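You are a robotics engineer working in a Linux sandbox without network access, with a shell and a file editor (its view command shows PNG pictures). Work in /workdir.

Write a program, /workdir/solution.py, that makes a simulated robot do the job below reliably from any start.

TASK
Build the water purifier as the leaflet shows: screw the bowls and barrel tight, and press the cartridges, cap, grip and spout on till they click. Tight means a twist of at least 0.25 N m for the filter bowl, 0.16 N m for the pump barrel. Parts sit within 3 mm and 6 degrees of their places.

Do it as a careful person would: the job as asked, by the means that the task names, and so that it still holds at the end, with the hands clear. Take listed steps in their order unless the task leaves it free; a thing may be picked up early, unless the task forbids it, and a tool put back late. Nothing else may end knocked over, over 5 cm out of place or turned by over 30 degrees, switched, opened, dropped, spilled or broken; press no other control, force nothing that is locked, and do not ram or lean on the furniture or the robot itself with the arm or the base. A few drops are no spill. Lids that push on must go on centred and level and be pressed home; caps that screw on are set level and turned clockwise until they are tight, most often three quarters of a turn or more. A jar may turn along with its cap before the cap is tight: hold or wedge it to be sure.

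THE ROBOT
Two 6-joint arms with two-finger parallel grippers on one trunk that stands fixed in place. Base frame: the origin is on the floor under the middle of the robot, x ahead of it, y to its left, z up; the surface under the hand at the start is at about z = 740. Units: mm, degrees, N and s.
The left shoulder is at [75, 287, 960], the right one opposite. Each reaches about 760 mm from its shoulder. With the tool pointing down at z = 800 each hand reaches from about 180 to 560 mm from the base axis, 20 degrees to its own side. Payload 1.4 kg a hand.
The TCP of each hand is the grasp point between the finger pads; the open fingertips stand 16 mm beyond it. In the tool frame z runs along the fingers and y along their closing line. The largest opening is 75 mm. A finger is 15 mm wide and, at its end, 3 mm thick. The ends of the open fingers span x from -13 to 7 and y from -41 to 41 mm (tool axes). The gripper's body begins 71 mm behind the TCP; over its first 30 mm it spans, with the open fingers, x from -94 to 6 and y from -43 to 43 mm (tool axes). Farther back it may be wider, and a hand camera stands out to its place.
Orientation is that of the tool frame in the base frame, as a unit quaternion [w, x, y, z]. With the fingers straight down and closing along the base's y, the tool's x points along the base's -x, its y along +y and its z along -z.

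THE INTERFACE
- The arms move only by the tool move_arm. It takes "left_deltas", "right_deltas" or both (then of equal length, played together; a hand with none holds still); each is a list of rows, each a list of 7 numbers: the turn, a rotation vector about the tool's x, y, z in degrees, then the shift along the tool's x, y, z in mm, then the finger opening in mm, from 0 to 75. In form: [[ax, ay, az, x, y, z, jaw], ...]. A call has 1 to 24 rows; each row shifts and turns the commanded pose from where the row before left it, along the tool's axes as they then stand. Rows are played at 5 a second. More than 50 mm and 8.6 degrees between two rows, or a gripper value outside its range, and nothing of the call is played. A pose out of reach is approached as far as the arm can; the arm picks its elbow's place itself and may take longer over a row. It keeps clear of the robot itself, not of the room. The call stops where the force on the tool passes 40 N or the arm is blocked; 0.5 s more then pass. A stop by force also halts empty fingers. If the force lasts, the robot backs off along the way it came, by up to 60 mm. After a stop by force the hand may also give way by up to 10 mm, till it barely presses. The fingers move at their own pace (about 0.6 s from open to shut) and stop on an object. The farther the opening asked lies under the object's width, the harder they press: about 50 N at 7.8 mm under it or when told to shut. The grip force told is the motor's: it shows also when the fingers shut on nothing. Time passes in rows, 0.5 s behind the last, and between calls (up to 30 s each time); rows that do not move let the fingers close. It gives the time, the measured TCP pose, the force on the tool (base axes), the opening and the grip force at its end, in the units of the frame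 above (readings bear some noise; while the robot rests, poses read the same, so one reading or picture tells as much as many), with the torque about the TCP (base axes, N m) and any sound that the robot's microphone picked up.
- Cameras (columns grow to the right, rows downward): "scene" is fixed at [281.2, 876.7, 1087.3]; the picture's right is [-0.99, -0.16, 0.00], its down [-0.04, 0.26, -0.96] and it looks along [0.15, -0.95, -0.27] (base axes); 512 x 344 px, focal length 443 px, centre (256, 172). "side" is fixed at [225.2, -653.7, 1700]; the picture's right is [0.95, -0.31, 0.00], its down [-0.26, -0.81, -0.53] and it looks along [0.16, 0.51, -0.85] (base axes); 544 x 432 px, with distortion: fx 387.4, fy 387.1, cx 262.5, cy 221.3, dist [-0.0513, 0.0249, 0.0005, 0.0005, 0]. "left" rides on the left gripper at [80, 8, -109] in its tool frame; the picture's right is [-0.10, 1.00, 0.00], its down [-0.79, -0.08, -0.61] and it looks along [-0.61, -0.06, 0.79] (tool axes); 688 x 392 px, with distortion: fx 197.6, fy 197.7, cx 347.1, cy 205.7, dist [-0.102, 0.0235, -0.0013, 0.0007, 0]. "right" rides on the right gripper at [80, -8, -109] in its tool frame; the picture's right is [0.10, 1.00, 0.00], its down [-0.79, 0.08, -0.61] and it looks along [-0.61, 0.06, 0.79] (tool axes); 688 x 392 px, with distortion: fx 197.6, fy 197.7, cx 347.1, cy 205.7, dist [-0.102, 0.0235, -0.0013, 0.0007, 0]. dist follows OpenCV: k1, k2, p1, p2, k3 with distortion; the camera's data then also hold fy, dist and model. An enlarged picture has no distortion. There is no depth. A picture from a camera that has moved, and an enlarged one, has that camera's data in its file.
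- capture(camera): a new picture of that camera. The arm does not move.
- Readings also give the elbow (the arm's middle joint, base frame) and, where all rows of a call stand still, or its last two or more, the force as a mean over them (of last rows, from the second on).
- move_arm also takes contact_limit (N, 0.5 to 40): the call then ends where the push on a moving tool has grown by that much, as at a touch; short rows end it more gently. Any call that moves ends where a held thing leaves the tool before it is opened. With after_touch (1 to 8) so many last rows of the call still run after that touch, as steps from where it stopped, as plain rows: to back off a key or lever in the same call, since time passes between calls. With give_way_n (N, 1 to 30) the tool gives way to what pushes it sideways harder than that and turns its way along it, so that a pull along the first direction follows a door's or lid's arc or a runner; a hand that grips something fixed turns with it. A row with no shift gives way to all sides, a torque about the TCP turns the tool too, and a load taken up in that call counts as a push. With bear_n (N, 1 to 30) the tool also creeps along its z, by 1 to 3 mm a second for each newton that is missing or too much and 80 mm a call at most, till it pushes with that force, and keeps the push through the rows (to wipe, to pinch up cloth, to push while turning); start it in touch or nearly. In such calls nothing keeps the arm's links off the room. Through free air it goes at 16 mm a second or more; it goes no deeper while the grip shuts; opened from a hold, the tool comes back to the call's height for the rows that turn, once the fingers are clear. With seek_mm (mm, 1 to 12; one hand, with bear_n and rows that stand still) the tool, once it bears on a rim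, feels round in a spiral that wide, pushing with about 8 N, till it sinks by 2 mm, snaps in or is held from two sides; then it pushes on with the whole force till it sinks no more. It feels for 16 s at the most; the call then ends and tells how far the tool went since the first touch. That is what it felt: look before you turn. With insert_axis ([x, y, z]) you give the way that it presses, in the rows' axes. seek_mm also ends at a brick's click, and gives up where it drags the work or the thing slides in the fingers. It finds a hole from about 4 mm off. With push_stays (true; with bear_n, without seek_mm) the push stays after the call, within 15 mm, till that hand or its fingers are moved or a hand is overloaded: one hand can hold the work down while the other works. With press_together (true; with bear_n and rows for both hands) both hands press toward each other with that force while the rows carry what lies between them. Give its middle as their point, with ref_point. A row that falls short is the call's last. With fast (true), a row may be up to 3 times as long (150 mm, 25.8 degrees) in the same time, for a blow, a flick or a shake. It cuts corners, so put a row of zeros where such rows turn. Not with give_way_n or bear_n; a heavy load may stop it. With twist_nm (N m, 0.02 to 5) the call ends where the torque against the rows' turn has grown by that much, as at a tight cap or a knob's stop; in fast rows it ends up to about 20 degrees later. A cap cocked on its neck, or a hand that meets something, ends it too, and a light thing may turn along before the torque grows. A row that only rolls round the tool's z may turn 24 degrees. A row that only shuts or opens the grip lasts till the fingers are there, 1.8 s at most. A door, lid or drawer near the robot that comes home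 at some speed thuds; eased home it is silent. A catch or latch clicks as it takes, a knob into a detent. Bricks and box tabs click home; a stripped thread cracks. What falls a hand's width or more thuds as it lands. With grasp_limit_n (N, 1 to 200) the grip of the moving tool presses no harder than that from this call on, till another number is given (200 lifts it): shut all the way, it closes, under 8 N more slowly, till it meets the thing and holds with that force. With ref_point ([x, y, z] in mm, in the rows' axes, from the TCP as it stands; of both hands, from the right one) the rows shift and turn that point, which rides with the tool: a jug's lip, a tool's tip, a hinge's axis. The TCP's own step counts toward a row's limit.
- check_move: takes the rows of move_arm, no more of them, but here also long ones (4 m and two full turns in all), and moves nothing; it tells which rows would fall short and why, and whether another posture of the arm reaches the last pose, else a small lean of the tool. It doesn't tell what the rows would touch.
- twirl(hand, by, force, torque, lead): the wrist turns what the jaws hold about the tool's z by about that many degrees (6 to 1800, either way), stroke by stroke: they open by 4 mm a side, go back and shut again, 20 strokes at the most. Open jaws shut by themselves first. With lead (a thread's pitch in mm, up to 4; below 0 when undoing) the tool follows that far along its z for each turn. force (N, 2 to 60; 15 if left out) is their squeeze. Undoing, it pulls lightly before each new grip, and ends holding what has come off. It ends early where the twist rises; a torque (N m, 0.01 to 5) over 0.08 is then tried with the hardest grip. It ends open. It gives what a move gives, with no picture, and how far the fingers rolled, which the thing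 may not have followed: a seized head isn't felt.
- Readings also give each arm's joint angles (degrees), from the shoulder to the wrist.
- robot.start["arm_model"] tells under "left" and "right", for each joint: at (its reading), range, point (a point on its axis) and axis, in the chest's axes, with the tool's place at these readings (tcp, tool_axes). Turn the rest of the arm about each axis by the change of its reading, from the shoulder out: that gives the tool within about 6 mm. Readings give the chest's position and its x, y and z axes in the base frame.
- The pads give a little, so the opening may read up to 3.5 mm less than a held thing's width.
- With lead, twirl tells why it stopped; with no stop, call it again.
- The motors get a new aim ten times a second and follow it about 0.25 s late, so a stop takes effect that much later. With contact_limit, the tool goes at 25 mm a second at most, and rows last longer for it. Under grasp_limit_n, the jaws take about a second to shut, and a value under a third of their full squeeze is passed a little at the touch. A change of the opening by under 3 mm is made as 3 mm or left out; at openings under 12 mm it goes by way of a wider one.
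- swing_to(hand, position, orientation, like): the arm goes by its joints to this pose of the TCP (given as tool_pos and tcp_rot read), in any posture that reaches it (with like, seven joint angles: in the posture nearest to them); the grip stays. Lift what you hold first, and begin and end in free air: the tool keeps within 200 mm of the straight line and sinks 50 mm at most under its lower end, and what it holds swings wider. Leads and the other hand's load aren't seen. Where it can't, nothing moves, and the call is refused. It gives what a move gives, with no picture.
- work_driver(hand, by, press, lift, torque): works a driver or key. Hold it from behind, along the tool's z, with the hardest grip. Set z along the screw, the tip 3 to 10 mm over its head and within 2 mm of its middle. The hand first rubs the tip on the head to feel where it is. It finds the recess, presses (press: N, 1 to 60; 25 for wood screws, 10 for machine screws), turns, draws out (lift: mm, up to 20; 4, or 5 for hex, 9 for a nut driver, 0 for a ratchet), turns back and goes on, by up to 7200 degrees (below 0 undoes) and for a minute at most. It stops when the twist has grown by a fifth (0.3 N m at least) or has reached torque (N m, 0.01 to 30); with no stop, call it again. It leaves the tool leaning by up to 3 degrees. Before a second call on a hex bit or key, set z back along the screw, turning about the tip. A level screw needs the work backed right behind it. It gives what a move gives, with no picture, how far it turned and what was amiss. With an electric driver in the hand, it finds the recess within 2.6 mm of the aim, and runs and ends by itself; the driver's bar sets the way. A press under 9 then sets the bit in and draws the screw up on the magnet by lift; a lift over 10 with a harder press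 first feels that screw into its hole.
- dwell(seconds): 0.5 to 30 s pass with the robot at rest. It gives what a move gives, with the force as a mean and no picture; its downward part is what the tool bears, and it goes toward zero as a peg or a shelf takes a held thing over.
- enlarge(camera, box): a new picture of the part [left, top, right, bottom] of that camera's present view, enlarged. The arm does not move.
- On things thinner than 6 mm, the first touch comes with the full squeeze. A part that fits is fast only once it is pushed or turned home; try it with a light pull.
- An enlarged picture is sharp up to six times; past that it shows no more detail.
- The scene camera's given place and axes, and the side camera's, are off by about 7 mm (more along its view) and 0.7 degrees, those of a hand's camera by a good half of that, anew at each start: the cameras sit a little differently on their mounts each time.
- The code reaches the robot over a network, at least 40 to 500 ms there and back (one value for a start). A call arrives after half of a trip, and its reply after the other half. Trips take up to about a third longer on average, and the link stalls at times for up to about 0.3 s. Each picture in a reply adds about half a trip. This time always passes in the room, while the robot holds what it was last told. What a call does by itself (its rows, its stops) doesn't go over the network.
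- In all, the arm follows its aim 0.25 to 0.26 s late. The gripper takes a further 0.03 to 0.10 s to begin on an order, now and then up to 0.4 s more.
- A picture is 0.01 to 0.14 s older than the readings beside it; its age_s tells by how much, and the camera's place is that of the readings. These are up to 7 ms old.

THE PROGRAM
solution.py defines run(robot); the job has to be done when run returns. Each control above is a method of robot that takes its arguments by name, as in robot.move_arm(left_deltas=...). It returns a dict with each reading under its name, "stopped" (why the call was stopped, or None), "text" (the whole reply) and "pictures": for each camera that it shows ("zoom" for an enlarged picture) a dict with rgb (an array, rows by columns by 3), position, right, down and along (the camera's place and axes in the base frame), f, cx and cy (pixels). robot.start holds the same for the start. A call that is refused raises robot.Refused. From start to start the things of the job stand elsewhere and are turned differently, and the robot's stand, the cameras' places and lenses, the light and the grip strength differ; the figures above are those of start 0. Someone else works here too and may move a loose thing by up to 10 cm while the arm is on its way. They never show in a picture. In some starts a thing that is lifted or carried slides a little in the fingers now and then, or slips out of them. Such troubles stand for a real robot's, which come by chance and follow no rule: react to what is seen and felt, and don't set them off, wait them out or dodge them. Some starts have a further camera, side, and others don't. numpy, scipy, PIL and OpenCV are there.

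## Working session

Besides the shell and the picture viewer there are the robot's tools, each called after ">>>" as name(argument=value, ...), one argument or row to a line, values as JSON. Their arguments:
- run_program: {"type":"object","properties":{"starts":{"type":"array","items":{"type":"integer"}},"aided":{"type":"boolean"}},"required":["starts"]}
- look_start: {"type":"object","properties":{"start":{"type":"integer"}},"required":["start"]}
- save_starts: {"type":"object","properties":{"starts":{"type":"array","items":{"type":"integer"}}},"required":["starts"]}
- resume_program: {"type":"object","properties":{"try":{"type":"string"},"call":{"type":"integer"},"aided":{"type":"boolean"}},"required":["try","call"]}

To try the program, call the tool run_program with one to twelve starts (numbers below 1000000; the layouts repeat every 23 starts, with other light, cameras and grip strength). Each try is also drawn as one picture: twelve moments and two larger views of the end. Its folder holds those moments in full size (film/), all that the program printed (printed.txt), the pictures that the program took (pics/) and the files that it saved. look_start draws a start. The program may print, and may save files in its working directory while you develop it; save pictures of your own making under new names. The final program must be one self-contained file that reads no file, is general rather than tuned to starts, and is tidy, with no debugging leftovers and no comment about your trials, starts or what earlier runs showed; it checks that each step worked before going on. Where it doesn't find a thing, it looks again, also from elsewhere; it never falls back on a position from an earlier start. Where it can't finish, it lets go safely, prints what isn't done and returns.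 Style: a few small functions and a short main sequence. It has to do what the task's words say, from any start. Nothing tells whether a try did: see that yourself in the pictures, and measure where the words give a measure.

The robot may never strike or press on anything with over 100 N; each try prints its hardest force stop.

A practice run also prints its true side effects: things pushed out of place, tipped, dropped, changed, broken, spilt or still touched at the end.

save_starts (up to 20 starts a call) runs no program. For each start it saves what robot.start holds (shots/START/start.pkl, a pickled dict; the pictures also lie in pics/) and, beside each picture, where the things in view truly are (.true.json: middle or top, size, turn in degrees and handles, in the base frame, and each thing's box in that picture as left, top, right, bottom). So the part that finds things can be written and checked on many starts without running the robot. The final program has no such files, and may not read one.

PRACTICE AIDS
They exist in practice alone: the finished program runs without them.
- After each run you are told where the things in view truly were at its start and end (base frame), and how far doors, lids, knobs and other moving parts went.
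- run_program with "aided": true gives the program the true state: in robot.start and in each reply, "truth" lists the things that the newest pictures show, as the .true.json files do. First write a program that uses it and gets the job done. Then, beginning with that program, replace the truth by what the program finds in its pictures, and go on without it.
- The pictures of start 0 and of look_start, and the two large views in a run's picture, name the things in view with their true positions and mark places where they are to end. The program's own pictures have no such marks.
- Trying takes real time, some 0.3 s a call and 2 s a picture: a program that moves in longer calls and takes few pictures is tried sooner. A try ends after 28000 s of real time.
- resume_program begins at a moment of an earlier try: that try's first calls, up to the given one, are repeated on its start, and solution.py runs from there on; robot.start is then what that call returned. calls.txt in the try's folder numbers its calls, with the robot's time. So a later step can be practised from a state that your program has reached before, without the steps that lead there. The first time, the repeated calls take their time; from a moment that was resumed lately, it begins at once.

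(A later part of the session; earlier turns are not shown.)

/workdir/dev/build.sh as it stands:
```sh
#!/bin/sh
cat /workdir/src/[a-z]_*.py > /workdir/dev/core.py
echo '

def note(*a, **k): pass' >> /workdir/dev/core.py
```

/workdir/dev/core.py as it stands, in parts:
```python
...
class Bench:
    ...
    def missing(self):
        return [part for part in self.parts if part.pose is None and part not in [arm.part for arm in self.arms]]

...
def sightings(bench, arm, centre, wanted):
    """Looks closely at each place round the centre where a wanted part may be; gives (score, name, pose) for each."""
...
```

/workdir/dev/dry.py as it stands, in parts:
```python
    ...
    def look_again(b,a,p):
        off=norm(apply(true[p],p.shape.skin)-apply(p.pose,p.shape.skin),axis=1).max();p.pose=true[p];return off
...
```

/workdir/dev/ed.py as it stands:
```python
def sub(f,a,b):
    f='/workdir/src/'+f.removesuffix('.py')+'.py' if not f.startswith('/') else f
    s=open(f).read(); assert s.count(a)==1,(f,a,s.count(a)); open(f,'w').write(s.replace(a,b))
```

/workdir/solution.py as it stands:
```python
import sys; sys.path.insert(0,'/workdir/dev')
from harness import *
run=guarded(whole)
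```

```bash
cd /workdir; cat src/i_hands.py src/k_main.py
```

```text
# ---------------------------------------------------------------- picking up and setting down

def box_round(shape, pose, margin):
    points = apply(pose, shape.skin)
    return np.vstack([points[::3] + margin * way for way in (X, Y, Z, -X, -Y, -Z)])


def look_again(bench, arm, part):
    """Measures from close by where the resting part is; gives how far off it was, or marks it as missing."""
    view = arm.look(box_round(part.shape, part.pose, 18)).behind(bench.solids(but=part))
    yaws = (0,) if abs(part.pose[2, 2]) > .9 else (-14, -7, 0, 7, 14)
    guesses = search(part.shape, [twist([0, 0, yaw, 0, 0, 0], part.middle) @ part.pose for yaw in yaws], view, 20)
    pose, score = max((judged(part, guess, view, True) for guess in guesses), key=lambda f: f[1])
    note('look_again', view, part.shape, pose, score=score, mark=mark_strength(part, pose, view), off=untwist(pose @ inv(part.pose), part.middle))
    if score < .22 or mark_strength(part, pose, view) < -.5:
        arm.shunned.append(arm.pose)
        part.lose()
        return np.inf
    off, part.pose = norm(apply(pose, part.shape.skin) - apply(part.pose, part.shape.skin), axis=1).max(), pose
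    return off


def measure_hold(arm, view=None):
    """Measures how the held part sits between the fingers; the farther it seems to have slid, the clearer that has to show."""
    shape, before, pose = arm.part.shape, arm.anchor, arm.pose @ arm.hold
    view = copy.copy(view or arm.look(np.r_[box_round(shape, pose, 8), box_round(shape, shift(z=-10) @ pose, 8)]))
    view.pose = arm.mount
    stays = fit(shape, before, [view], [.3, 1, .3, .6, .3, .6], 6, shape is SEAL)
    moves = np.r_[rot('y', np.array([0, 5, -5])), shift(*4 * circle(8).T[[0, 2, 1]])]
    if stays[1] < .7:
        moves = np.r_[moves, shift(*8 * circle(12).T[[0, 2, 1]])]
    slid = [fit(shape, move @ before, [view], [1, 2, 1, 2, .6, 2], 12, shape is SEAL) for move in moves]
    turns, ways = norm(np.reshape([untwist(hold @ inv(before)) for hold, _ in slid], (-1, 2, 3)), axis=2).T
    merits = np.array([met for _, met in slid]) - turns / 40 - ways / 150 - (ways / 30) ** 2
    if max(merits) > stays[1] + .04:
        stays = slid[np.argmax(merits)]
        arm.anchor = stays[0]
    arm.hold = stays[0]
    note('hold', view, shape, arm.hold, met=stays[1], off=untwist(arm.hold @ inv(before), apply(before, np.zeros(3))), slid=untwist(arm.hold @ arm.grasp.tool))


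def take(bench, part, grasp, look):
    """Grips the part; False where a look shows it elsewhere than was thought."""
    note('grasp', part=part.name, cost=grasp.cost, arm=grasp.arm.name, hold=grasp.hold, askew=grasp.askew, gap=grasp.gap,
         tilt=np.degrees(np.arctan2(-grasp.tool[2, 0], -grasp.tool[2, 2])))
    if np.isinf(grasp.cost):
        part.lose()
        raise Failed(f'the {part.name} cannot be reached')
    arm, arm.jaw = grasp.arm, grasp.gap
    travel(bench, arm, shift(z=HOVER) @ turned(part, grasp.hold, grasp.askew) @ grasp.tool)
    if look(bench, arm, part) > 16:
        return False
    tool = turned(part, grasp.hold, grasp.askew) @ grasp.tool
    arm.move(shift(z=35) @ tool @ shift(z=-12))
    arm.move(shift(z=8) @ tool @ shift(z=-10), 10)
    if look(bench, arm, part) > 16:
        rise(arm, 0)
        return False
    tool = turned(part, grasp.hold, grasp.askew) @ grasp.tool
    reply = arm.move(shift(z=-4 * (apply(tool, finger_points(grasp.gap))[:, 2].min() < 1)) @ tool, 6)
    if not reply['stopped'] and 2.5 < (arm.pose - tool)[2, 3] < 12:
        reply = arm.move(tool, 6)
    note('at grasp', off=untwist(inv(tool) @ arm.pose), stopped=reply['stopped'])
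    if reply['stopped'] or norm((arm.pose - tool)[:3, 3]) > 9:
        raise Failed(f'the hand does not get down to the {part.name}')
    arm.part, arm.hold = part, inv(arm.pose) @ turned(part, grasp.hold, grasp.askew)
    arm.hold[1, 3] -= (arm.hold @ grasp.tool)[1, 3]
    arm.anchor, arm.grasp, part.pose = arm.hold, grasp, None
    arm.grip(0, grasp_limit_n=part.holds[grasp.hold].squeeze)
    note('gripped', gap=arm.gap, width=part.widths[grasp.hold])
    return True


def rise(arm, back):
    """Draws the hand back along the fingers and up; just up, or up by the shoulder, where the reach is too short."""
    ways = [arm.joints(np.r_[straight(arm.pose, via), straight(via, shift(z=HOVER - back / 2) @ via)])
            for via in (arm.pose @ shift(z=-back), arm.pose)]
    return arm.follow(next((way for way in ways if np.isfinite(way).all()), [arm.q - 5 * SHOULDER]), 12)


def lift(arm):
    checked(arm, rise(arm, 0))
    measure_hold(arm)


def let_go(arm, pose):
    """Opens the fingers and lifts the hand off the part, which stays at that pose."""
    arm.part.pose, arm.part = pose, None
    arm.grip(min(arm.gap + SLACK + 2, OPEN))
    rise(arm, 20)


def set_down(bench, arm, pose):
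    travel(bench, arm, shift(z=25) @ pose @ inv(arm.hold))
    measure_hold(arm)
    arm.move(shift(z=6) @ pose @ inv(arm.hold), 10)
    arm.push(shift(z=-4) @ pose @ inv(arm.hold), pose[:3, 3], 1)
    note('set down', off=untwist(inv(pose) @ arm.pose @ arm.hold))
    let_go(arm, pose)


def rake(bench, part, arm, start, end):
    """Draws a part that lies too far off for a grasp toward the robot, with the shut fingers laid over it."""
    arm.jaw = 0
    travel(bench, arm, shift(z=HOVER) @ start)
    if look_again(bench, arm, part) < 5:
        arm.move(shift(z=HOVER - 15) @ start, 8)
        arm.follow([arm.joints(straight(a, b)) for a, b in ((arm.pose, start), (start, end), (end, shift(z=HOVER) @ end))], 5)
        part.lose()


def pick_up(bench, plan):
    """Lifts the plan's part and gives the arm that holds it; or None where it had to be raked or has moved."""
    part, grasp = plan.part, plan.first_grasp(plan.relief)
    far = bench.distance(part.middle) > (540 if np.isinf(grasp.cost) else 640 if abs(grasp.askew) > 20 else np.inf)
    if far and (stroke := raking_stroke(bench, part)):
        rake(bench, part, *stroke)
    elif take(bench, part, grasp, look_again):
        lift(grasp.arm)
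        return grasp.arm


def fetch(bench, part):
    """Moves the part to a handier place if it lies far off or the purifier will get in its way; tells whether that is done."""
    plan = Plan(bench, part)
    if bench.distance(part.middle) < 620 and plan.first_grasp(plan.later).cost < plan.first_grasp(plan.relief).cost + 1.5:
        return True
    if arm := pick_up(bench, plan):
        set_down(bench, arm, plan.next_stop(arm, may_fit=False)[1])
    return bool(arm)


def bring(bench, part):
    """Takes the part, by way of the table where the grasp has to change, to over its seat.

    Gives the arm and the seat, turned to suit that arm.
    """
    for _ in range(10):
        if part.pose is None:
            survey(bench, part.last_seen)
        plan = Plan(bench, part)
        if arm := pick_up(bench, plan):
            to_seat, pose = plan.next_stop(arm)
            if to_seat:
                travel(bench, arm, shift(z=part.entry + 18) @ pose @ inv(arm.hold))
                return arm, pose
            set_down(bench, arm, pose)
    raise Failed(f'the {part.name} could not be got hold of')


# ---------------------------------------------------------------- the job

def get_ready(bench):
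    """Calibrates both arms on the base and finds all parts and their stands."""
    for arm in bench.arms:
        swing(arm, parking(arm))
    for arm in bench.arms:
        arm.stand = bench.arms[0].stand
        calibrate(arm)
    survey(bench)
    a, b, piston = (part.middle * [1, 1, 0] for part in bench.parts if part.name in ('seal', 'piston'))
    bench.fixtures += [(RACK, shift(*(a + b) / 2) @ rot('z', azimuth(a - b) - 90)), (HOLDERS, shift(*piston))]
    bench.ledges.append(piston + 25 * Z)


def place(bench, part):
    """Sets the part loosely on its place; gives the arm that did."""
    arm, seat = bring(bench, part)
    part.fast = False
    if part.name == 'seal':
        lay_seal(bench, arm, seat)
    else:
        for height, tolerance in part.mouths:
            enter(bench, arm, seat, height, tolerance)
        part.placed = True
        if part.torque and arm.slid:
            raise Failed(f'the {part.name} has slid in the fingers')
    return arm


def turn_left(part):
    """How far a placed part has still to be turned."""
    return azimuth((inv(part.pose) @ part.seat)[:3, 0]) if part.keyed else -80 if part.torque else 0


def take_placed(bench, part):
    """Grips anew a part that stands loosely on its place; gives the arm that did."""
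    if part.name == 'seal':
        return min(bench.arms, key=lambda arm: norm(arm.pose - part.seat))
    grasp = turning_grasp(bench, part, turn_left(part))
    if np.isinf(grasp.cost):
        part.placed = False
        raise Failed(f'the {part.name} cannot be turned as it stands')
    if not take(bench, part, grasp, see_placed):
        raise Failed(f'the {part.name} has moved')
    return grasp.arm


def fasten(bench, arm, part):
    """Screws or presses a placed part home and lets it go; tells whether a look shows it there."""
    if part.name == 'seal':
        return work_seal_down(bench, arm, part)
    (screw_on if part.torque else swivel if part.keyed else lower_piston if part.name == 'piston' else press_home)(bench, arm)
    let_go(arm, shift(z=0 if part.fast else held_height(arm)) @ held_seat(arm))
    see_placed(bench, arm, part)
    return part.fast and (part.pose - part.seat)[2, 3] < 3


def free_hands(bench):
    """After a mishap: leaves what a hand still holds on its place or on the table."""
    for arm in (arm for arm in bench.arms if arm.part):
        part = arm.part
        with contextlib.suppress(Failed):
            arm.grip(0)
        if arm.gap < 2:
            part.pose, part.fell, arm.part = arm.pose @ arm.hold, True, None
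            part.lose()
            arm.grip(SLACK)
            rise(arm, 0)
        elif part.placed:
            let_go(arm, held_seat(arm))
        else:
            plan = Plan(bench, part)
            try:
                set_down(bench, arm, plan.next_stop(arm, may_fit=False)[1])
            except Stuck:
                set_down(bench, arm, plan.last_resort(arm))
                part.fell = True
                part.lose()


def find_again(bench, part):
    """Looks for a lost part: on its place if it was last seen over that or isn't on the table, and all over the table."""
    target = apply(part.seat, part.shape.middle)
    for arm in bench.arms * int(norm((part.last_seen - target)[:2]) < 50):
        postures = viewpoints(arm, target, 260, 330)
        part.pose, part.placed = part.seat_like(part.last_pose), True
        travel(bench, arm, arm.pose_at(postures[bench.rng.integers(len(postures))]))
        with contextlib.suppress(Failed):
            return (see_seal if part.name == 'seal' else see_placed)(bench, arm, part)
    try:
        survey(bench, part.last_seen)
    except Failed:
        part.last_seen = target
        raise


def install(bench, part):
    """Takes one part a step nearer to being fitted; tells whether it is."""
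    arm = take_placed(bench, part) if part.placed else place(bench, part)
    part.fitted = fasten(bench, arm, part)
    return part.fitted


def persist(step, bench, part):
    """Repeats a step till it tells that it is done; after a mishap it frees the hands and finds the part anew."""
    for _ in range(10):
        try:
            free_hands(bench)
            if part.pose is None:
                find_again(bench, part)
            if step(bench, part):
                return
        except Failed as failure:
            print(f'Trying again: {failure}.')
            note('RETRY', why=str(failure))
            for arm in bench.arms:
                arm.shunned.append(arm.pose)
                if not arm.part and arm.pose[2, 3] < 190:
                    rise(arm, 0)
    raise Failed(f'the {part.name} could not be fitted')


def run(robot):
    bench = Bench(robot)
    try:
        get_ready(bench)
        for step, part in itertools.product((fetch, install), bench.parts):
            persist(step, bench, part)
        print('The purifier is built.')
    except Failed as failure:
        print(f'Stopped: {failure}. Not fitted:', ', '.join(part.name for part in bench.parts if not part.fitted))
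    for arm in bench.arms:
        with contextlib.suppress(Failed):
            free_hands(bench)
            travel(bench, arm, arm.pose_at(parking(arm)))
```

```bash
cd /workdir; cat src/c_parts.py src/f_bench.py; cat dev/harness.py dev/final.py dev/devsol.sh
```

```text
# ---------------------------------------------------------------- the parts

TILTS, SPINS = np.r_[-145:50:10, -140, -127, -40, 50, 54, 58, 65:130:10, 130:146:5], np.arange(0, 360, 9)


def lying(height, slope=0, spin=0):
    return shift(z=height) @ rot('y', 90 + slope) @ rot('z', spin)


def upended(length):
    return shift(z=length) @ rot('x', 180)


def within(points, solids, margin=0):
    """Whether any of the points (of each set) is inside one of the solids."""
    depths = points @ solids[..., :3].reshape(-1, 3).T + solids[..., 3].ravel()
    return (depths.reshape(*points.shape[:-1], *solids.shape[:2]).max(-1) < margin).any((-1, -2))


Hold = collections.namedtuple('Hold', 'spot width depth aside squeeze fits', defaults=(0, 200, True))
Hold.__doc__ = """Where to grip a part: height or place, width, depth between the fingers, way off its axis, force, and whether for fitting."""


class Part:
    """A loose part, where it is (pose) and where it belongs (seat).

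    rests: how it may rest on the table. tumbles: how else it may come to rest after a fall.
    mark: a stretch of its length, and by how much that is lighter or rougher than the same stretch at its other end.
    fill: the share of its outline that has its colour. 
    mouths: the heights over its seat at which it has to pass an edge, and how well it has to be lined up there.
    """

    def __init__(self, name, shape, colour, seat, mouths, rests, holds, mark=None, fill=1., keyed=False, torque=0, tumbles=()):
        self.name, self.shape, self.colour, self.seat, self.mouths, self.torque = name, shape, colour, seat, mouths, torque
        self.mark, self.fill, self.keyed, self.entry, self.holds = mark, fill, keyed, mouths[0][0], [Hold(*hold) for hold in holds]
        self.pose = self.last_pose = self.last_seen = None
        self.fell = self.placed = self.fast = self.fitted = False
        self.rests, self.tumbles = ([shift(*-apply(pose, shape.middle)[:2]) @ pose for pose in poses] for poses in (rests, tumbles))
        self.spots = np.array([hold.spot if np.ndim(hold.spot) else shift(z=hold.spot) for hold in self.holds])
        self.widths, self.depths, aside = np.transpose([hold[1:4] for hold in self.holds])
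        self.grasps = (self.spots[:, None, None] @ rot('z', SPINS) @ rot('y', 180 - TILTS[:, None])
                       @ shift(2.8 - .3 * self.depths, aside, -self.depths)[:, None, None])
        self.clear = np.array([[~within(apply(inv(row), shape.skin), hand_solids(width + 4)) for row in rows]
                               for rows, width in zip(self.grasps, self.widths)])

    @property
    def middle(self):
        return apply(self.pose, self.shape.middle)

    @property
    def postures(self):
        return self.rests + self.tumbles * self.fell

    def seat_like(self, pose):
        """The seat, turned as that pose is."""
        return self.seat @ rot('z', azimuth((inv(self.seat) @ pose)[:3, 0]))

    def lose(self):
        self.pose, self.last_pose, self.last_seen, self.placed = None, self.pose, self.middle, False


def purifier_parts():
    """The parts in the order of the leaflet."""
    upright, bosses = np.eye(4), (SEDIMENT, CARBON)
    return [
        *(Part('seal', SEAL, 'red', boss @ shift(z=22), [(4, .7)], [shift(z=10), upright],
               [Hold(2, 5.4, depth, aside, 20) for depth in (13, 16) for aside in (-23.8, 23.8)] + [Hold(2, 53, 14.5, squeeze=10, fits=False)],
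               fill=.35) for boss in bosses),
        *(Part(f'{name} cartridge', cartridge(material), 'grey', boss @ shift(z=18.2), [(10, .8)], [lying(16.5), upright],
               [(66, 32.5, 6), (68, 32.5, 12), (40, 32.5, 8), (12, 32.5, 12)], (5, 13, cue, contrast), tumbles=[upended(80)])
          for name, material, boss, cue, contrast in (('sediment', WHITE, SEDIMENT, 'rough', -.42), ('carbon', BLACK, CARBON, 'light', .4))),
        *(Part('bowl', BOWL, 'blue', boss @ shift(z=4), [(94, 2.5), (14, 1.2)], [lying(27), upright],
               [(88, 54, 2), (90, 54, 12), (55, 54, 7), (14, 54, 12)], (76, 98, 'rough', .25), torque=.25, tumbles=[upended(108)])
          for boss in bosses),
        Part('barrel', BARREL, 'grey', PUMP, [(14, 1.2)], [lying(16.2), upright],
             [(85, 32.5, 6), (88, 32.5, 12), (50, 32.5, 8), (12, 32.5, 12)], (62, 78, 'light', -.17), torque=.16, tumbles=[upended(100)]),
        Part('piston', PISTON, 'red', PUMP @ shift(z=14.2), [(86, 1)], [shift(z=4), upright, lying(11.7, 3.6)],
             [(112, 7.8, 6), (108, 7.8, 12), (108, 7.8, 14), (50, 7.8, 10, 0, 200, False)], fill=.12),
        Part('cap', CAP, 'grey', PUMP @ shift(z=91.5), [(37.5, .5), (8.5, .8)], [upright],
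             [(10, 42, 12), (5, 42, 14, 0, 200, False)], tumbles=[lying(21), upended(15)]),
        Part('grip', GRIP, 'red', PUMP @ shift(z=127), [(12, .5)], [upright],
             [(22, 42, 6), (24, 42, 12), (6, 24, 8, 0, 200, False)], tumbles=[lying(21), lying(10.6, -28), upended(31)]),
        Part('spout', SPOUT, 'brass', OUT @ rot('z', -90), [(18, .6)], [lying(10, 0, -83), lying(10, 0, 83)],
             [(29, 20, 9), (29, 20, 12), (74, 8.6, 4), (55, 8.6, 10), (shift(24, 0, 85) @ rot('y', 90), 8.6, 11)], fill=.4, keyed=True)]


# ---------------------------------------------------------------- free ways

class Relief:
    """The heights of all that stands on the table, grown sideways by several margins."""
    MARGINS, CORNER, SIZE, CELL = (2, 6, 10, 16), (-600, -900), (520, 900), 2

    def __init__(self, things):
        heights = np.zeros(self.SIZE[::-1], np.float32)
        for points in sorted((apply(pose, piece.skin) for shape, pose in things for piece in shape.pieces), key=lambda p: p[:, 2].max()):
            cv2.fillConvexPoly(heights, cv2.convexHull(np.stack(self.cells(points), 1)), points[:, 2].max())
        self.heights = np.array([cv2.dilate(heights, cv2.getStructuringElement(cv2.MORPH_ELLIPSE, (m + 1, m + 1))) for m in self.MARGINS])

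    def cells(self, points):
        return [np.int32((points[..., k] - self.CORNER[k]) / self.CELL + .5).clip(0, self.SIZE[k] - 1) for k in (0, 1)]

    def clearance(self, points):
        """About how far each set of points keeps from everything, up to the widest margin."""
        x, y = self.cells(points)
        over = (np.float32(points[..., 2]) - self.heights.reshape(4, -1).take(y * self.SIZE[0] + x, 1)).min(-1).T
        return np.maximum(over, [-np.inf, *self.MARGINS[:-1]]).min(-1).clip(max=self.MARGINS[-1])


class Bench:
    """The two arms and all that is known to be on the table; ledges: raised places that a part may fall onto."""

    def __init__(self, robot):
        self.arms, self.parts = [Arm(robot, 'left'), Arm(robot, 'right')], purifier_parts()
        self.fixtures, self.rng = [(BASE, np.eye(4))], np.random.default_rng(0)
        self.ledges = [np.array([0, y, 25.8]) for y in (-105, -20, 65, 130)]

    def missing(self):
        return [part for part in self.parts if part.pose is None and part not in [arm.part for arm in self.arms]]

    def things(self, but=None, seated=()):
        """The shapes and poses of all but one part, with some of the parts thought to be on their seats."""
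        return self.fixtures + [(part.shape, part.seat if part in seated else part.pose) for part in self.parts
                                if part.pose is not None and part is not but]

    def solids(self, but=None):
        return np.vstack([shape.solids @ inv(pose) for shape, pose in self.things(but)])

    def relief(self, but=None, seated=()):
        return Relief([*self.things(but, seated), (PLINTH, shift(*self.arms[0].stand[:2]))])

    def distance(self, points):
        """How far the points are from the nearer shoulder."""
        return np.min([norm(points[..., :2] - arm.shoulder[:2], axis=-1) for arm in self.arms], 0)


PLINTH = Shape(Box((-100, -435, 0), (172, 435, 125), GREY))
FOREARM_POINTS = Cylinder(42, 120, 265, GREY, shift(x=-60)).points(24)
WRIST_POINTS = Cylinder(36, -105, 36, GREY, rot('y', 90)).points(24)


def clearances(arm, relief, poses, gap):
    """How far the fingers, and the rest of the arm, keep from everything at these poses of the tool."""
    elbow, wrist, tool = links(arm.side, arm.joints(poses))
    rest = np.hstack([apply(poses, HAND_POINTS), apply(poses @ inv(tool) @ elbow, FOREARM_POINTS),
                      apply(poses @ inv(tool) @ wrist, WRIST_POINTS)])
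    return relief.clearance(apply(poses, finger_points(gap))), relief.clearance(rest)


def free_way(arm, relief, goal):
    """A path of joint readings up, across and down to the goal, as clear of everything as can be."""
    def gaps(path):
        poses = arm.pose_at(path)
        load = [relief.clearance(apply(poses @ arm.hold, arm.part.shape.skin))] if arm.part else []
        return np.min([*clearances(arm, relief, poses, arm.jaw), *load], 0)

    def exits(T):
        """Paths up from a pose, straight or by the shoulder, each with its length and the room that it leaves."""
        inward, q = unit((arm.shoulder - T[:3, 3]) * [1, 1, 0]), arm.joints(T)
        lines = [straight(T, shift(*z * (Z + lean * inward)) @ T) for z in range(30, 241, 30) for lean in (0, .5, 1.2)]
        arcs = [np.linspace(q, q - lift * SHOULDER, 2 + lift) for lift in range(0, 31, 5)]
        for path in [arm.joints(line) for line in lines if arm.room(line).min() > 0] + arcs:
            gap, way = gaps(path), (arm.pose_at(path[-1]) - T)[:3, 3]
            yield path, norm(way * [2, 2, 1]), gap[-1] if gap.min() > gap[0] - 1 else gap.min()

    best, most = None, min(*gaps(np.array([arm.q, arm.joints(goal)])), 6) - 4
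    ends = sorted(itertools.product(exits(arm.pose), exits(goal)), key=lambda ends: ends[0][1] + ends[1][1])
    for via, ((up, _, room_up), (down, _, room_down)) in itertools.product(([], [parking(arm)], [parking(arm) * [0, 1, 1, 0, 0, 0]]), ends):
        if most < 15 and min(room_up, room_down) > most:
            stops = [up[-1], *via, down[-1]]
            across = np.vstack([np.linspace(p, q, 24) for p, q in zip(stops, stops[1:])])
            room = min(room_up, room_down, gaps(across).min())
            if room > most:
                best, most = np.vstack([up, across, down[::-1]]), room
    note('way', room=most)
    if best is None:
        raise Failed(f'the {arm.name} arm has no free way')
    return best


def travel(bench, arm, goal):
    """Takes the hand to the goal through the free; the other arm makes way."""
    other = bench.arms[arm.side > 0]
    if other.part is None and abs(other.q - parking(other)).max() > 10 and abs(arm.q - parking(arm)).max() < 10:
        travel(bench, other, other.pose_at(parking(other)))
    arm.fix = np.eye(4)
    checked(arm, arm.follow(free_way(arm, bench.relief(), goal), 30))


def checked(arm, reply):
    if reply['stopped']:
        raise Failed(f'the {arm.name} arm was stopped: {reply["stopped"]}')
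    return reply


"""dev only: logging, checkpoints"""
from dbg import *
import core,os,traceback
class Proxy:
    def __init__(s,robot,n=0): s.__dict__.update(r=robot,n=n,t=0,last=None,start=robot.start,Refused=robot.Refused,trace=[],verbose=False,truth={})
    def __getattr__(s,k):
        f=getattr(s.r,k)
        def g(**kw):
            s.n+=1;s.last=r=f(**kw);s.t=r.get('time_s',s.t)
            if k!='enlarge':
                x=r['text'];snd=[l for l in x.split('\n') if l.strip() and not l.startswith(('left','right','time_s','chest','stops so far'))]
                if s.verbose: note('TEXT',x=repr(x),keys=list(r))
                if r['stopped'] or snd: note('!',stopped=r['stopped'],sound=snd)
            if r.get('truth'): s.truth={**s.truth,**{(t['name'],i):t for n in {t['name'] for t in r['truth']} for i,t in enumerate(x for x in r['truth'] if x['name']==n)}}
            return r
        return g
P=[None];NP=[0]
def fmt(v):
    if isinstance(v,(float,np.floating)): return '%.2f'%v
    if isinstance(v,np.ndarray): return '['+' '.join('%.1f'%x for x in v.ravel())+']'
    return str(v)
def note(tag,view=None,shape=None,pose=None,**k):
    pic=''
    if view is not None:
        NP[0]+=1;pic=' #%d'%NP[0];os.makedirs('n',exist_ok=True)
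        px=np.zeros((0,2))
        if shape is not None: E=shape.edges(pose,view.pose[:3,3]);px=view.project(E[view.sees(E[:,:3]),:3])
        pickle.dump((tag,cv2.imencode('.jpg',view.rgb,[1,90])[1],view.f,view.centre,view.pose,np.float32(view.screens),pose,np.float32(px)),open('n/%d.pkl'%NP[0],'wb'))
    with open('log.txt','a') as f: f.write('%d %.0fs %s%s %s\n'%(P[0].n,P[0].t,tag,pic,' '.join(a+'='+fmt(b) for a,b in k.items())))
core.note=note
def start(robot):
    P[0]=Proxy(robot);return Bench(P[0])
def save(B,name):
    st=dict(n=P[0].n,arms=[{k:(B.parts.index(v) if k=='part' and v else v) for k,v in a.__dict__.items() if k not in('robot','lens','grasp')} for a in B.arms],
        parts=[(p.pose,p.fitted) for p in B.parts],more=[(p.placed,p.fast,p.last_seen) for p in B.parts],fixtures=[([k for k,v in vars(core).items() if v is s][0],p) for s,p in B.fixtures])
    pickle.dump(st,open(name+'.ck','wb'));note('checkpoint '+name)
def load(robot,path):
    st=pickle.load(open('/workdir/runs/'+path+'.ck','rb'))
    class R: start=pickle.load(open('/workdir/shots/0/start.pkl','rb'))
    B=Bench(R);P[0]=Proxy(robot or type('R',(),dict(start=None,Refused=None)),st['n'])
    for a,d in zip(B.arms,st['arms']):
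        a.__dict__.update(d);a.robot=P[0]
        if a.part is not None: a.part=B.parts[a.part]
    for p,(pose,f) in zip(B.parts,st['parts']): p.pose,p.fitted=pose,f
    for p,m in zip(B.parts,st.get('more',[])): p.placed,p.fast,p.last_seen=m
    B.fixtures=[(getattr(core,k),p) for k,p in st['fixtures']]
    return B
def snap(tag,cam='side'):
    note(tag);P[0].capture(camera=cam)
def guarded(f):
    def run(robot):
        try: f(robot)
        except Exception: note('EXC '+traceback.format_exc()[-700:]);print('EXC',traceback.format_exc()[-200:])
    return run
def getview(run,i):
    tag,rgb,f,c,pose,screens,p,*px=pickle.load(open(f'/workdir/runs/{run}/n/{i}.pkl','rb'))
    v=View(dict(rgb=rgb if rgb.ndim==3 else cv2.imdecode(rgb,1),f=f,cx=c[0]+.5,cy=c[1]+.5),pose,screens);v.px=px[0] if px else []
    return v,p

def held_seat(B,arm):
    p=arm.part;return p.seat@rot('z',azimuth((inv(p.seat)@arm.pose@arm.hold)[:3,0])*(not p.keyed))

def tell(name):
    for k,t in P[0].truth.items():
        if name in k[0]: note('TRUTH',**{a:b for a,b in t.items() if a!='box'})

NOW=[None];NR=collections.Counter()
_note=note
def note(tag,*a,**k):
    if tag=='way' and k['room']>=15: return
    _note(tag,*a,**k)
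    if tag=='RETRY':
        NR[NOW[0]]+=1
        if NR[NOW[0]]>6 or 'not to be found' in k['why'] and NR[NOW[0]]>3: raise RuntimeError('dev: given up')
    if 0:
        T=P[0].truth
        for key,t in T.items():
            if key[0].endswith(NOW[0]) or NOW[0] in('cap','grip') and 'piston' in key[0]: _note('  true',n=key[0],c=t['centre'],yaw=t['yaw'],tilt=t['tilt'],z=t['foot_top_z'])
core.note=note
_persist=core.persist
def persist(step,B,p):
    NOW[0]=p.name
    if step.__name__=='install': note('=== '+p.name)
    _persist(step,B,p)
    if step.__name__=='install': save(B,'done%d'%B.parts.index(p))
core.persist=persist
_ready=core.get_ready
def get_ready(B): _ready(B);save(B,'ready')
core.get_ready=get_ready
def whole(robot):
    P[0]=Proxy(robot);core.run(P[0]);note('END')
def wake(robot,ck,n,side=None,part=None,pic=None):
    B=load(robot,ck);P[0].n=n
    for a in B.arms: a.read(robot.start);a.aim=a.q;a.lead=np.zeros(6);a.jaw=a.gap
    if pic:
        a=B.arms[side];a.part=B.parts[part];a.part.pose=None;a.hold=a.anchor=getview(ck.split('/')[0],pic)[1];a.jaw=0;a.grasp=Grasp(0,a,0,inv(a.hold),0,0)
    return B

def dropping(chances):
    """practice only: opens the fingers at a random moment of a carry"""
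    def f(robot):
        rng=np.random.default_rng(int(os.getcwd().rsplit('start',1)[1]));todo={};_travel=core.travel
        def travel(bench,arm,goal):
            p=arm.part
            if p and todo.setdefault(p,rng.random()<chances.get(p.name.split()[-1],0)) and (norm((goal@arm.hold-p.seat)[:2,3])<20 or rng.random()<.4):
                todo[p]=False;arm.fix=np.eye(4);path=free_way(arm,bench.relief(),goal)
                L=np.r_[0,np.cumsum(norm(np.diff(path,axis=0),axis=1))];arm.follow(path[:1+np.searchsorted(L,rng.uniform(0,1)*L[-1])],30)
                note('DROP',at=apply(arm.pose@arm.hold,p.shape.middle),tilt=angle((arm.pose@arm.hold)[:3,2],Z))
                arm.grip(min(arm.gap+8,75));P[0].dwell(seconds=2);P[0].truth={};P[0].capture(camera='scene')
                for key,t in P[0].truth.items():
                    if key[0].endswith(p.name): _note('FELL',n=key[0],c=np.array(t['centre'])+arm.stand,yaw=t['yaw'],tilt=t['tilt'])
                arm.grip(0)
            _travel(bench,arm,goal)
        core.travel=travel;whole(robot)
    return guarded(f)
"""writes the self-contained solution.py (note() statements stripped)"""
import ast,glob
src=''.join(open(f).read() for f in sorted(glob.glob('/workdir/src/[a-z]_*.py')))
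drop=set()
for n in ast.walk(ast.parse(src)):
    if isinstance(n,ast.Expr) and isinstance(n.value,ast.Call) and getattr(n.value.func,'id','')=='note': drop|=set(range(n.lineno,n.end_lineno+1))
out='\n'.join(l.rstrip() for i,l in enumerate(src.split('\n'),1) if i not in drop).rstrip()+'\n'
compile(out,'solution.py','exec');assert 'note' not in out
open('/workdir/solution.py','w').write(out);print(len(out.split('\n')),'lines')
#!/bin/sh
sh /workdir/dev/build.sh
printf "import sys; sys.path.insert(0,'/workdir/dev')\nfrom harness import *\nrun=guarded(whole)\n" > /workdir/solution.py
```

```bash
cd /workdir; cat src/j_fit.py
```

```text
# ---------------------------------------------------------------- fitting the parts

PITCH = 3


class Assembly:
    """The base with all that has been fitted to it, as one rigid thing."""

    def __init__(self, bench, middle):
        self.things, self.middle = [(BASE, np.eye(4))] + [(part.shape, part.pose) for part in bench.parts if part.fitted], middle

    def edges(self, pose, eye):
        return np.vstack([shape.edges(pose @ place, eye) for shape, place in self.things])


def sight(bench, arm, mouth, also=None):
    """Corrects the hand's pose, and the hold of its part, from one picture of the place that the part goes onto."""
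    part, points = arm.part, np.vstack([mouth - 20 * Z + 42 * circle(8), mouth + 32 * circle(8)])
    shown = [box_round(part.shape, arm.pose @ arm.hold, 6)] if part else [box_round(also.shape, also.pose, 15)] if also else []
    view = arm.look(np.vstack([points, *shown]))
    screens = [bench.solids()]
    if part:
        measure_hold(arm, view.behind(screens[0]))
        screens.append(part.shape.solids @ inv(arm.pose @ arm.hold))
    seen, met = fit(Assembly(bench, mouth), np.eye(4), [view.behind(np.vstack(screens))], [.4, .4, .4, 3, 3, 3], 14)
    note('sight', view.behind(np.vstack(screens)), Assembly(bench, mouth), seen, met=met, off=untwist(seen, mouth))
    arm.fix = inv(seen) @ arm.fix
    view.pose = arm.pose @ arm.mount
    return view


def line_up(bench, arm, goal, mouth, tolerance):
    """Brings the held part, or the empty tool, to the goal as the camera sees it; tolerance is in mm along the goal's x and y."""
    off = np.zeros(6)
    for attempt in range(12):
        hold = arm.hold if arm.part else np.eye(4)
        arm.land(shift(*off[3:] * .35 * (attempt > 1)) @ shift(z=4 * (attempt == 0)) @ goal @ inv(hold), mouth)
        sight(bench, arm, mouth)
        off = untwist(arm.pose @ (arm.hold if arm.part else hold) @ inv(goal), mouth)
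        note('line up', off=off)
        if attempt and norm((off[3:] @ goal[:3, :2]) / tolerance) < 1 + attempt / 10 and norm(off[:2]) < 1.5 and abs(off[5]) < 2.5:
            return
        if attempt > 1 and norm(off[3:]) > 12:
            break
    raise Failed('the hand could not be lined up')


def see_seal(bench, arm, part):
    """Measures how the seal hangs on its boss; gives the height of its highest place over its seat."""
    boss = part.seat @ shift(z=-22)
    view = sight(bench, arm, apply(boss, 20 * Z)).behind(bench.solids(but=part))
    hangs = [(0, z, tilt) for tilt in (0, 7, 14) for z in range(tilt // 2, 19, 3)] + [(1, 11, 24), (4, 11, 27), (7, 12, 30), (12, 13, 33)]
    guesses = [boss @ rot('z', way) @ shift(0, -aside, z) @ rot('x', tilt)
               for aside, z, tilt in hangs for way in range(0, 360, 840 // (tilt + 2))]
    part.pose, met = max((fit(SEAL, guess, [view], [8, 8, 1, 2, 2, 5], 10) for guess in guesses), key=lambda f: f[1])
    note('seal', view, SEAL, part.pose, met=met, at=apply(inv(boss) @ part.pose, 2 * Z), tilt=angle(part.pose[:3, 2], Z), az=azimuth(part.pose[:3, 2]))
    if met < .55:
        part.lose()
        raise Failed('the seal is not on its boss')
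    return apply(inv(boss) @ part.pose, 24 * circle(12))[:, 2].max()


def lay_seal(bench, arm, seat):
    line_up(bench, arm, seat, seat[:3, 3], .7)
    arm.part.pose, arm.part.placed, arm.part = shift(z=-6) @ seat, True, None
    arm.grip(13)
    arm.move(shift(z=25) @ arm.pose, 10)


def work_seal_down(bench, arm, part):
    """Presses the seal down its boss with both fingertips, one of them on its high side."""
    boss = part.seat @ shift(z=-22)
    for _ in range(7):
        height = see_seal(bench, arm, part)
        if height < 1.5:
            return True
        if height > (21.5 if part.fell else 19.7):
            break
        slope = -(rot('z', SPINS)[:, :3, 0] @ part.pose[:3, 2])
        tools = boss @ rot('z', SPINS) @ shift(np.clip(25 * slope, -5, 5), 0, 4) @ rot('y', 180 - TILTS[:, None]) @ shift(-6, 0, -16)
        costs = tool_costs(arm, bench.relief(part), tools, 47, 45) + abs(TILTS[:, None] - 20) / 10 + 40 * abs(slope)
        inward = unit(part.pose[:3, 2] * [1, 1, 0]) * min(30 * (1 - part.pose[2, 2]), 2.2)
        tool, arm.jaw = shift(*inward) @ tools[np.unravel_index(costs.argmin(), costs.shape)], 44
        travel(bench, arm, shift(z=42) @ tool)
        line_up(bench, arm, shift(z=max(height, 14) + 4) @ tool, apply(boss, 22 * Z), [2.5, .6])
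        arm.push(tool, boss[:3, 3], 20, 4)
        arm.move(shift(z=42) @ tool, 10)
    part.placed = False
    raise Failed('the seal has hooked on its boss')


def held_seat(arm):
    return arm.part.seat_like(arm.pose @ arm.hold)


def held_height(arm):
    return (arm.pose @ arm.hold - arm.part.seat)[2, 3]


def enter(bench, arm, seat, mouth_height, tolerance):
    """Lines the held part up and lets it down with a light push, till it has passed the mouth."""
    mouth = apply(seat, mouth_height * Z)
    if held_height(arm) > mouth_height + 30:
        checked(arm, arm.move(shift(z=mouth_height + 21) @ seat @ inv(arm.hold), 10))
    for beyond in (0, 0, .8, -.8, 1.6, -1.6, 2.4, -2.4):
        aside = beyond * unit((mouth - (arm.pose @ arm.mount)[:3, 3]) * [1, 1, 0])
        line_up(bench, arm, shift(*aside + (mouth_height + 4) * Z) @ seat, mouth, tolerance)
        arm.push(shift(*aside + max(mouth_height - 16, -3) * Z) @ seat @ inv(arm.hold), mouth, 5)
        sight(bench, arm, mouth)
        note('entered', off=untwist(arm.pose @ arm.hold @ inv(seat), seat[:3, 3]), mouth=mouth_height)
        if held_height(arm) < mouth_height - 2:
            return
    raise Failed(f'the {arm.part.name} does not go on')


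def press_home(bench, arm):
    """Presses the part down till it clicks; where it doesn't, it is lifted and set on anew."""
    part = arm.part
    for attempt in range(3):
        if attempt:
            enter(bench, arm, held_seat(arm), *part.mouths[-1])
        if not part.fast:
            arm.push(shift(z=-20) @ held_seat(arm) @ inv(arm.hold), part.seat[:3, 3], 32)
        if part.fast:
            return
    part.placed = False
    raise Failed(f'the {part.name} does not click')


def swivel(bench, arm):
    """Turns the spout in its socket, as far as this grasp allows, and presses it home once it points the right way."""
    part = arm.part
    for _ in range(4 * (across_hook(inv(arm.hold)) and not part.fast)):
        sight(bench, arm, part.seat[:3, 3])
        arm.hold = arm.hold @ rot('z', azimuth(arm.hold[1, :3] * np.sign(arm.hold[1, 1])) - 90)
        seat = shift(z=held_height(arm)) @ held_seat(arm)
        turn = azimuth((inv(seat) @ part.seat)[:3, 0])
        note('swivel', turn=turn, off=untwist(arm.pose @ arm.hold @ inv(part.seat), part.seat[:3, 3]))
        if abs(turn) < 1.5:
            return press_home(bench, arm)
        tools = seat @ rot('z', np.linspace(0, turn, 2 + int(abs(turn) / 3))[1:]) @ inv(arm.hold)
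        able = np.cumprod(np.isfinite(tool_costs(arm, bench.relief(), tools, arm.gap + SLACK, 8))) > 0
        if not able.any():
            return
        arm.follow(arm.joints(tools[able]), 10, twist_nm=.6)


def lower_piston(bench, arm):
    seat = held_seat(arm)
    checked(arm, arm.move(shift(z=8) @ seat @ inv(arm.hold), 8))
    arm.push(shift(z=-3) @ seat @ inv(arm.hold), seat[:3, 3], 4)
    arm.part.fast = True


class Strokes:
    """Turns the tool about the axis of a part that is screwed on; angles count from the seat, anticlockwise."""

    def __init__(self, bench, arm):
        self.arm, self.seat, self.height, self.grasp, self.droop = arm, held_seat(arm), held_height(arm), inv(arm.hold), arm.droop
        angles, self.gap = np.arange(-180, 180, 3), min(arm.gap + 24, OPEN)
        tools = self.tools(angles)
        able = np.isfinite(tool_costs(arm, bench.relief(), shift(z=-self.height) @ tools, self.gap, self.height, least=4))
        able = able & (arm.room(tools) > 7) | (abs(angles) < 9)
        self.first, self.last = angles[~able & (angles > 0)].min() - 6, angles[~able & (angles < 0)].max() + 12

    def tools(self, angles):
        return shift(z=self.height) @ self.seat @ rot('z', angles) @ self.grasp

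    @property
    def angle(self):
        return azimuth((inv(self.seat) @ self.arm.pose @ inv(self.grasp))[:3, 0])

    def aims(self, angles, force):
        q = self.arm.joints(shift(z=self.droop) @ self.tools(angles))
        return [q + self.arm.strain(q, self.seat[:3, 3], -force * Z) for q in q]

    def turn(self, end, force, **options):
        """Turns on to that angle while pushing down; tells whether it got there."""
        aims = self.aims(np.linspace(self.angle, end, 60), force)
        self.arm.lean(aims[1])
        self.arm.q = aims[1]
        return not self.arm.follow(aims[2:], 26, False, **options)['stopped']

    def resists(self, torque):
        """Turns on degree by degree; tells whether the twist rises to that much."""
        twists = [0]
        for aim in self.aims(self.angle - np.arange(1, 9), 2):
            self.arm.lean(aim)
            twists.append(self.arm.torque[2])
            note('creep', angle=self.angle, tz=twists[-1], f=self.arm.force)
            if np.mean(twists[-2:]) > torque:
                return True
        return False

    def regrip(self):
        """Opens the fingers, goes back round and grips again."""
        arm, part = self.arm, self.arm.part
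        arm.lean(arm.joints(shift(z=self.droop) @ arm.pose))
        part.pose, arm.part = shift(z=self.height) @ self.seat, None
        arm.grip(self.gap)
        self.turn(self.first, 0)
        short = (self.tools(self.first) - arm.pose)[:3, 3]
        self.droop += short[2]
        if norm(short) > 4:
            arm.move(self.tools(self.first), 5)
        part.pose, arm.part = None, part
        arm.grip(0)


def see_placed(bench, arm, part):
    """Measures how high and how turned a part stands on its place; gives by how much that has changed."""
    view = sight(bench, arm, apply(part.seat, part.shape.middle * Z), part).behind(bench.solids(but=part))
    upright = part.seat_like(part.pose)
    fits = [(*fit(part.shape, shift(z=z) @ upright @ rot('z', spin), [view], [.5, .5, 5, .5, .5, 4], 10, False), abs(spin) / 200)
            for z in (0, 4, 8, 12) for spin in (range(-60, 61, 15) if part.keyed else [0])]
    pose, met, _ = max(fits, key=lambda f: f[1] - f[2])
    note('placed', view, part.shape, pose, met=met, off=untwist(pose @ inv(part.seat), part.seat[:3, 3]))
    if met < .35:
        part.lose()
        raise Failed(f'the {part.name} is not on its place')
    change, part.pose = norm((pose - part.pose)[:3, 3]), pose if part.keyed else shift(z=(pose - upright)[2, 3]) @ upright
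    return change


def screw_on(bench, arm):
    """Turns the part clockwise on its thread till it is tight; a stop counts only once a new stroke gets no farther."""
    part, strokes, stops = arm.part, Strokes(bench, arm), 0
    for _ in range(45):
        start, done = strokes.angle, strokes.turn(strokes.last, 3, twist_nm=part.torque + .08)
        note('stroke', start=start, end=strokes.angle, tz=arm.torque[2], f=arm.force, droop=strokes.droop, off=untwist(arm.pose @ inv(strokes.tools(strokes.angle)), arm.pose[:3, 3]))
        turn = start - strokes.angle
        strokes.height = max(strokes.height - turn * PITCH / 360, 0)
        if done and arm.torque[2] < part.torque:
            stops = 0
        else:
            stops = stops * (done or turn < 25) + 1 + strokes.resists(part.torque + .25)
        if stops > 3:
            part.fast = True
            break
        strokes.regrip()
    arm.lean(arm.joints(shift(z=strokes.droop) @ arm.pose))
```

```bash
cd /workdir/dev; cat > e6.py <<'E'
import ed
ed.sub('g_find','''    """Looks over the table, from one place after another, till no part is missing."""''','''    """Looks over the table, from one place after another, till no part is missing.

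    Where a lost part isn't near the hint, it may have knocked others away, so the loose parts are measured anew as well.
    """''')
ed.sub('g_find','''                found += sightings(bench, arm, spot, bench.missing())
''','''                for part in bench.parts * (hint is not None and spot is not spots[0]):
                    if part.pose is not None and not part.placed and norm(part.middle - spot) < 200:
                        look_again(bench, arm, part)
                found += sightings(bench, arm, spot, bench.missing())
''')
E
python3 e6.py; cd ..; grep -n "placed" src/*.py | grep -v "def \|note" | head -30; sh dev/devsol.sh; cd dev; timeout 300 python3 dry.py 3 | tail -5
```

```text
src/c_parts.py:37:        self.fell = self.placed = self.fast = self.fitted = False
src/c_parts.py:59:        self.pose, self.last_pose, self.last_seen, self.placed = None, self.pose, self.middle, False
src/d_arm.py:121:        if self.part and self.part.placed and ('snap' in heard or 'click' in heard):
src/g_find.py:135:                    if part.pose is not None and not part.placed and norm(part.middle - spot) < 200:
src/j_fit.py:65:    arm.part.pose, arm.part.placed, arm.part = shift(z=-6) @ seat, True, None
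src/j_fit.py:88:    part.placed = False
src/j_fit.py:126:    part.placed = False
src/k_main.py:25:        part.placed = True
src/k_main.py:32:    """How far a placed part has still to be turned."""
src/k_main.py:42:        part.placed = False
src/k_main.py:44:    if not take(bench, part, grasp, see_placed):
src/k_main.py:50:    """Screws or presses a placed part home and lets it go; tells whether a look shows it there."""
src/k_main.py:55:    see_placed(bench, arm, part)
src/k_main.py:70:        elif part.placed:
src/k_main.py:87:        part.pose, part.placed = part.seat_like(part.last_pose), True
src/k_main.py:90:            return (see_seal if part.name == 'seal' else see_placed)(bench, arm, part)
src/k_main.py:100:    arm = take_placed(bench, part) if part.placed else place(bench, part)
3 OK 69s  sed:g SEA:g SEA:g SED:g~g CAR:[right arm cannot reach there @place>bring>pick_up>take>move>follow]g*2 BOW:g*5 BOW:g*2 BAR:g*3~g*5 PIS:g CAP:g GRI:g SPO:g*3
```

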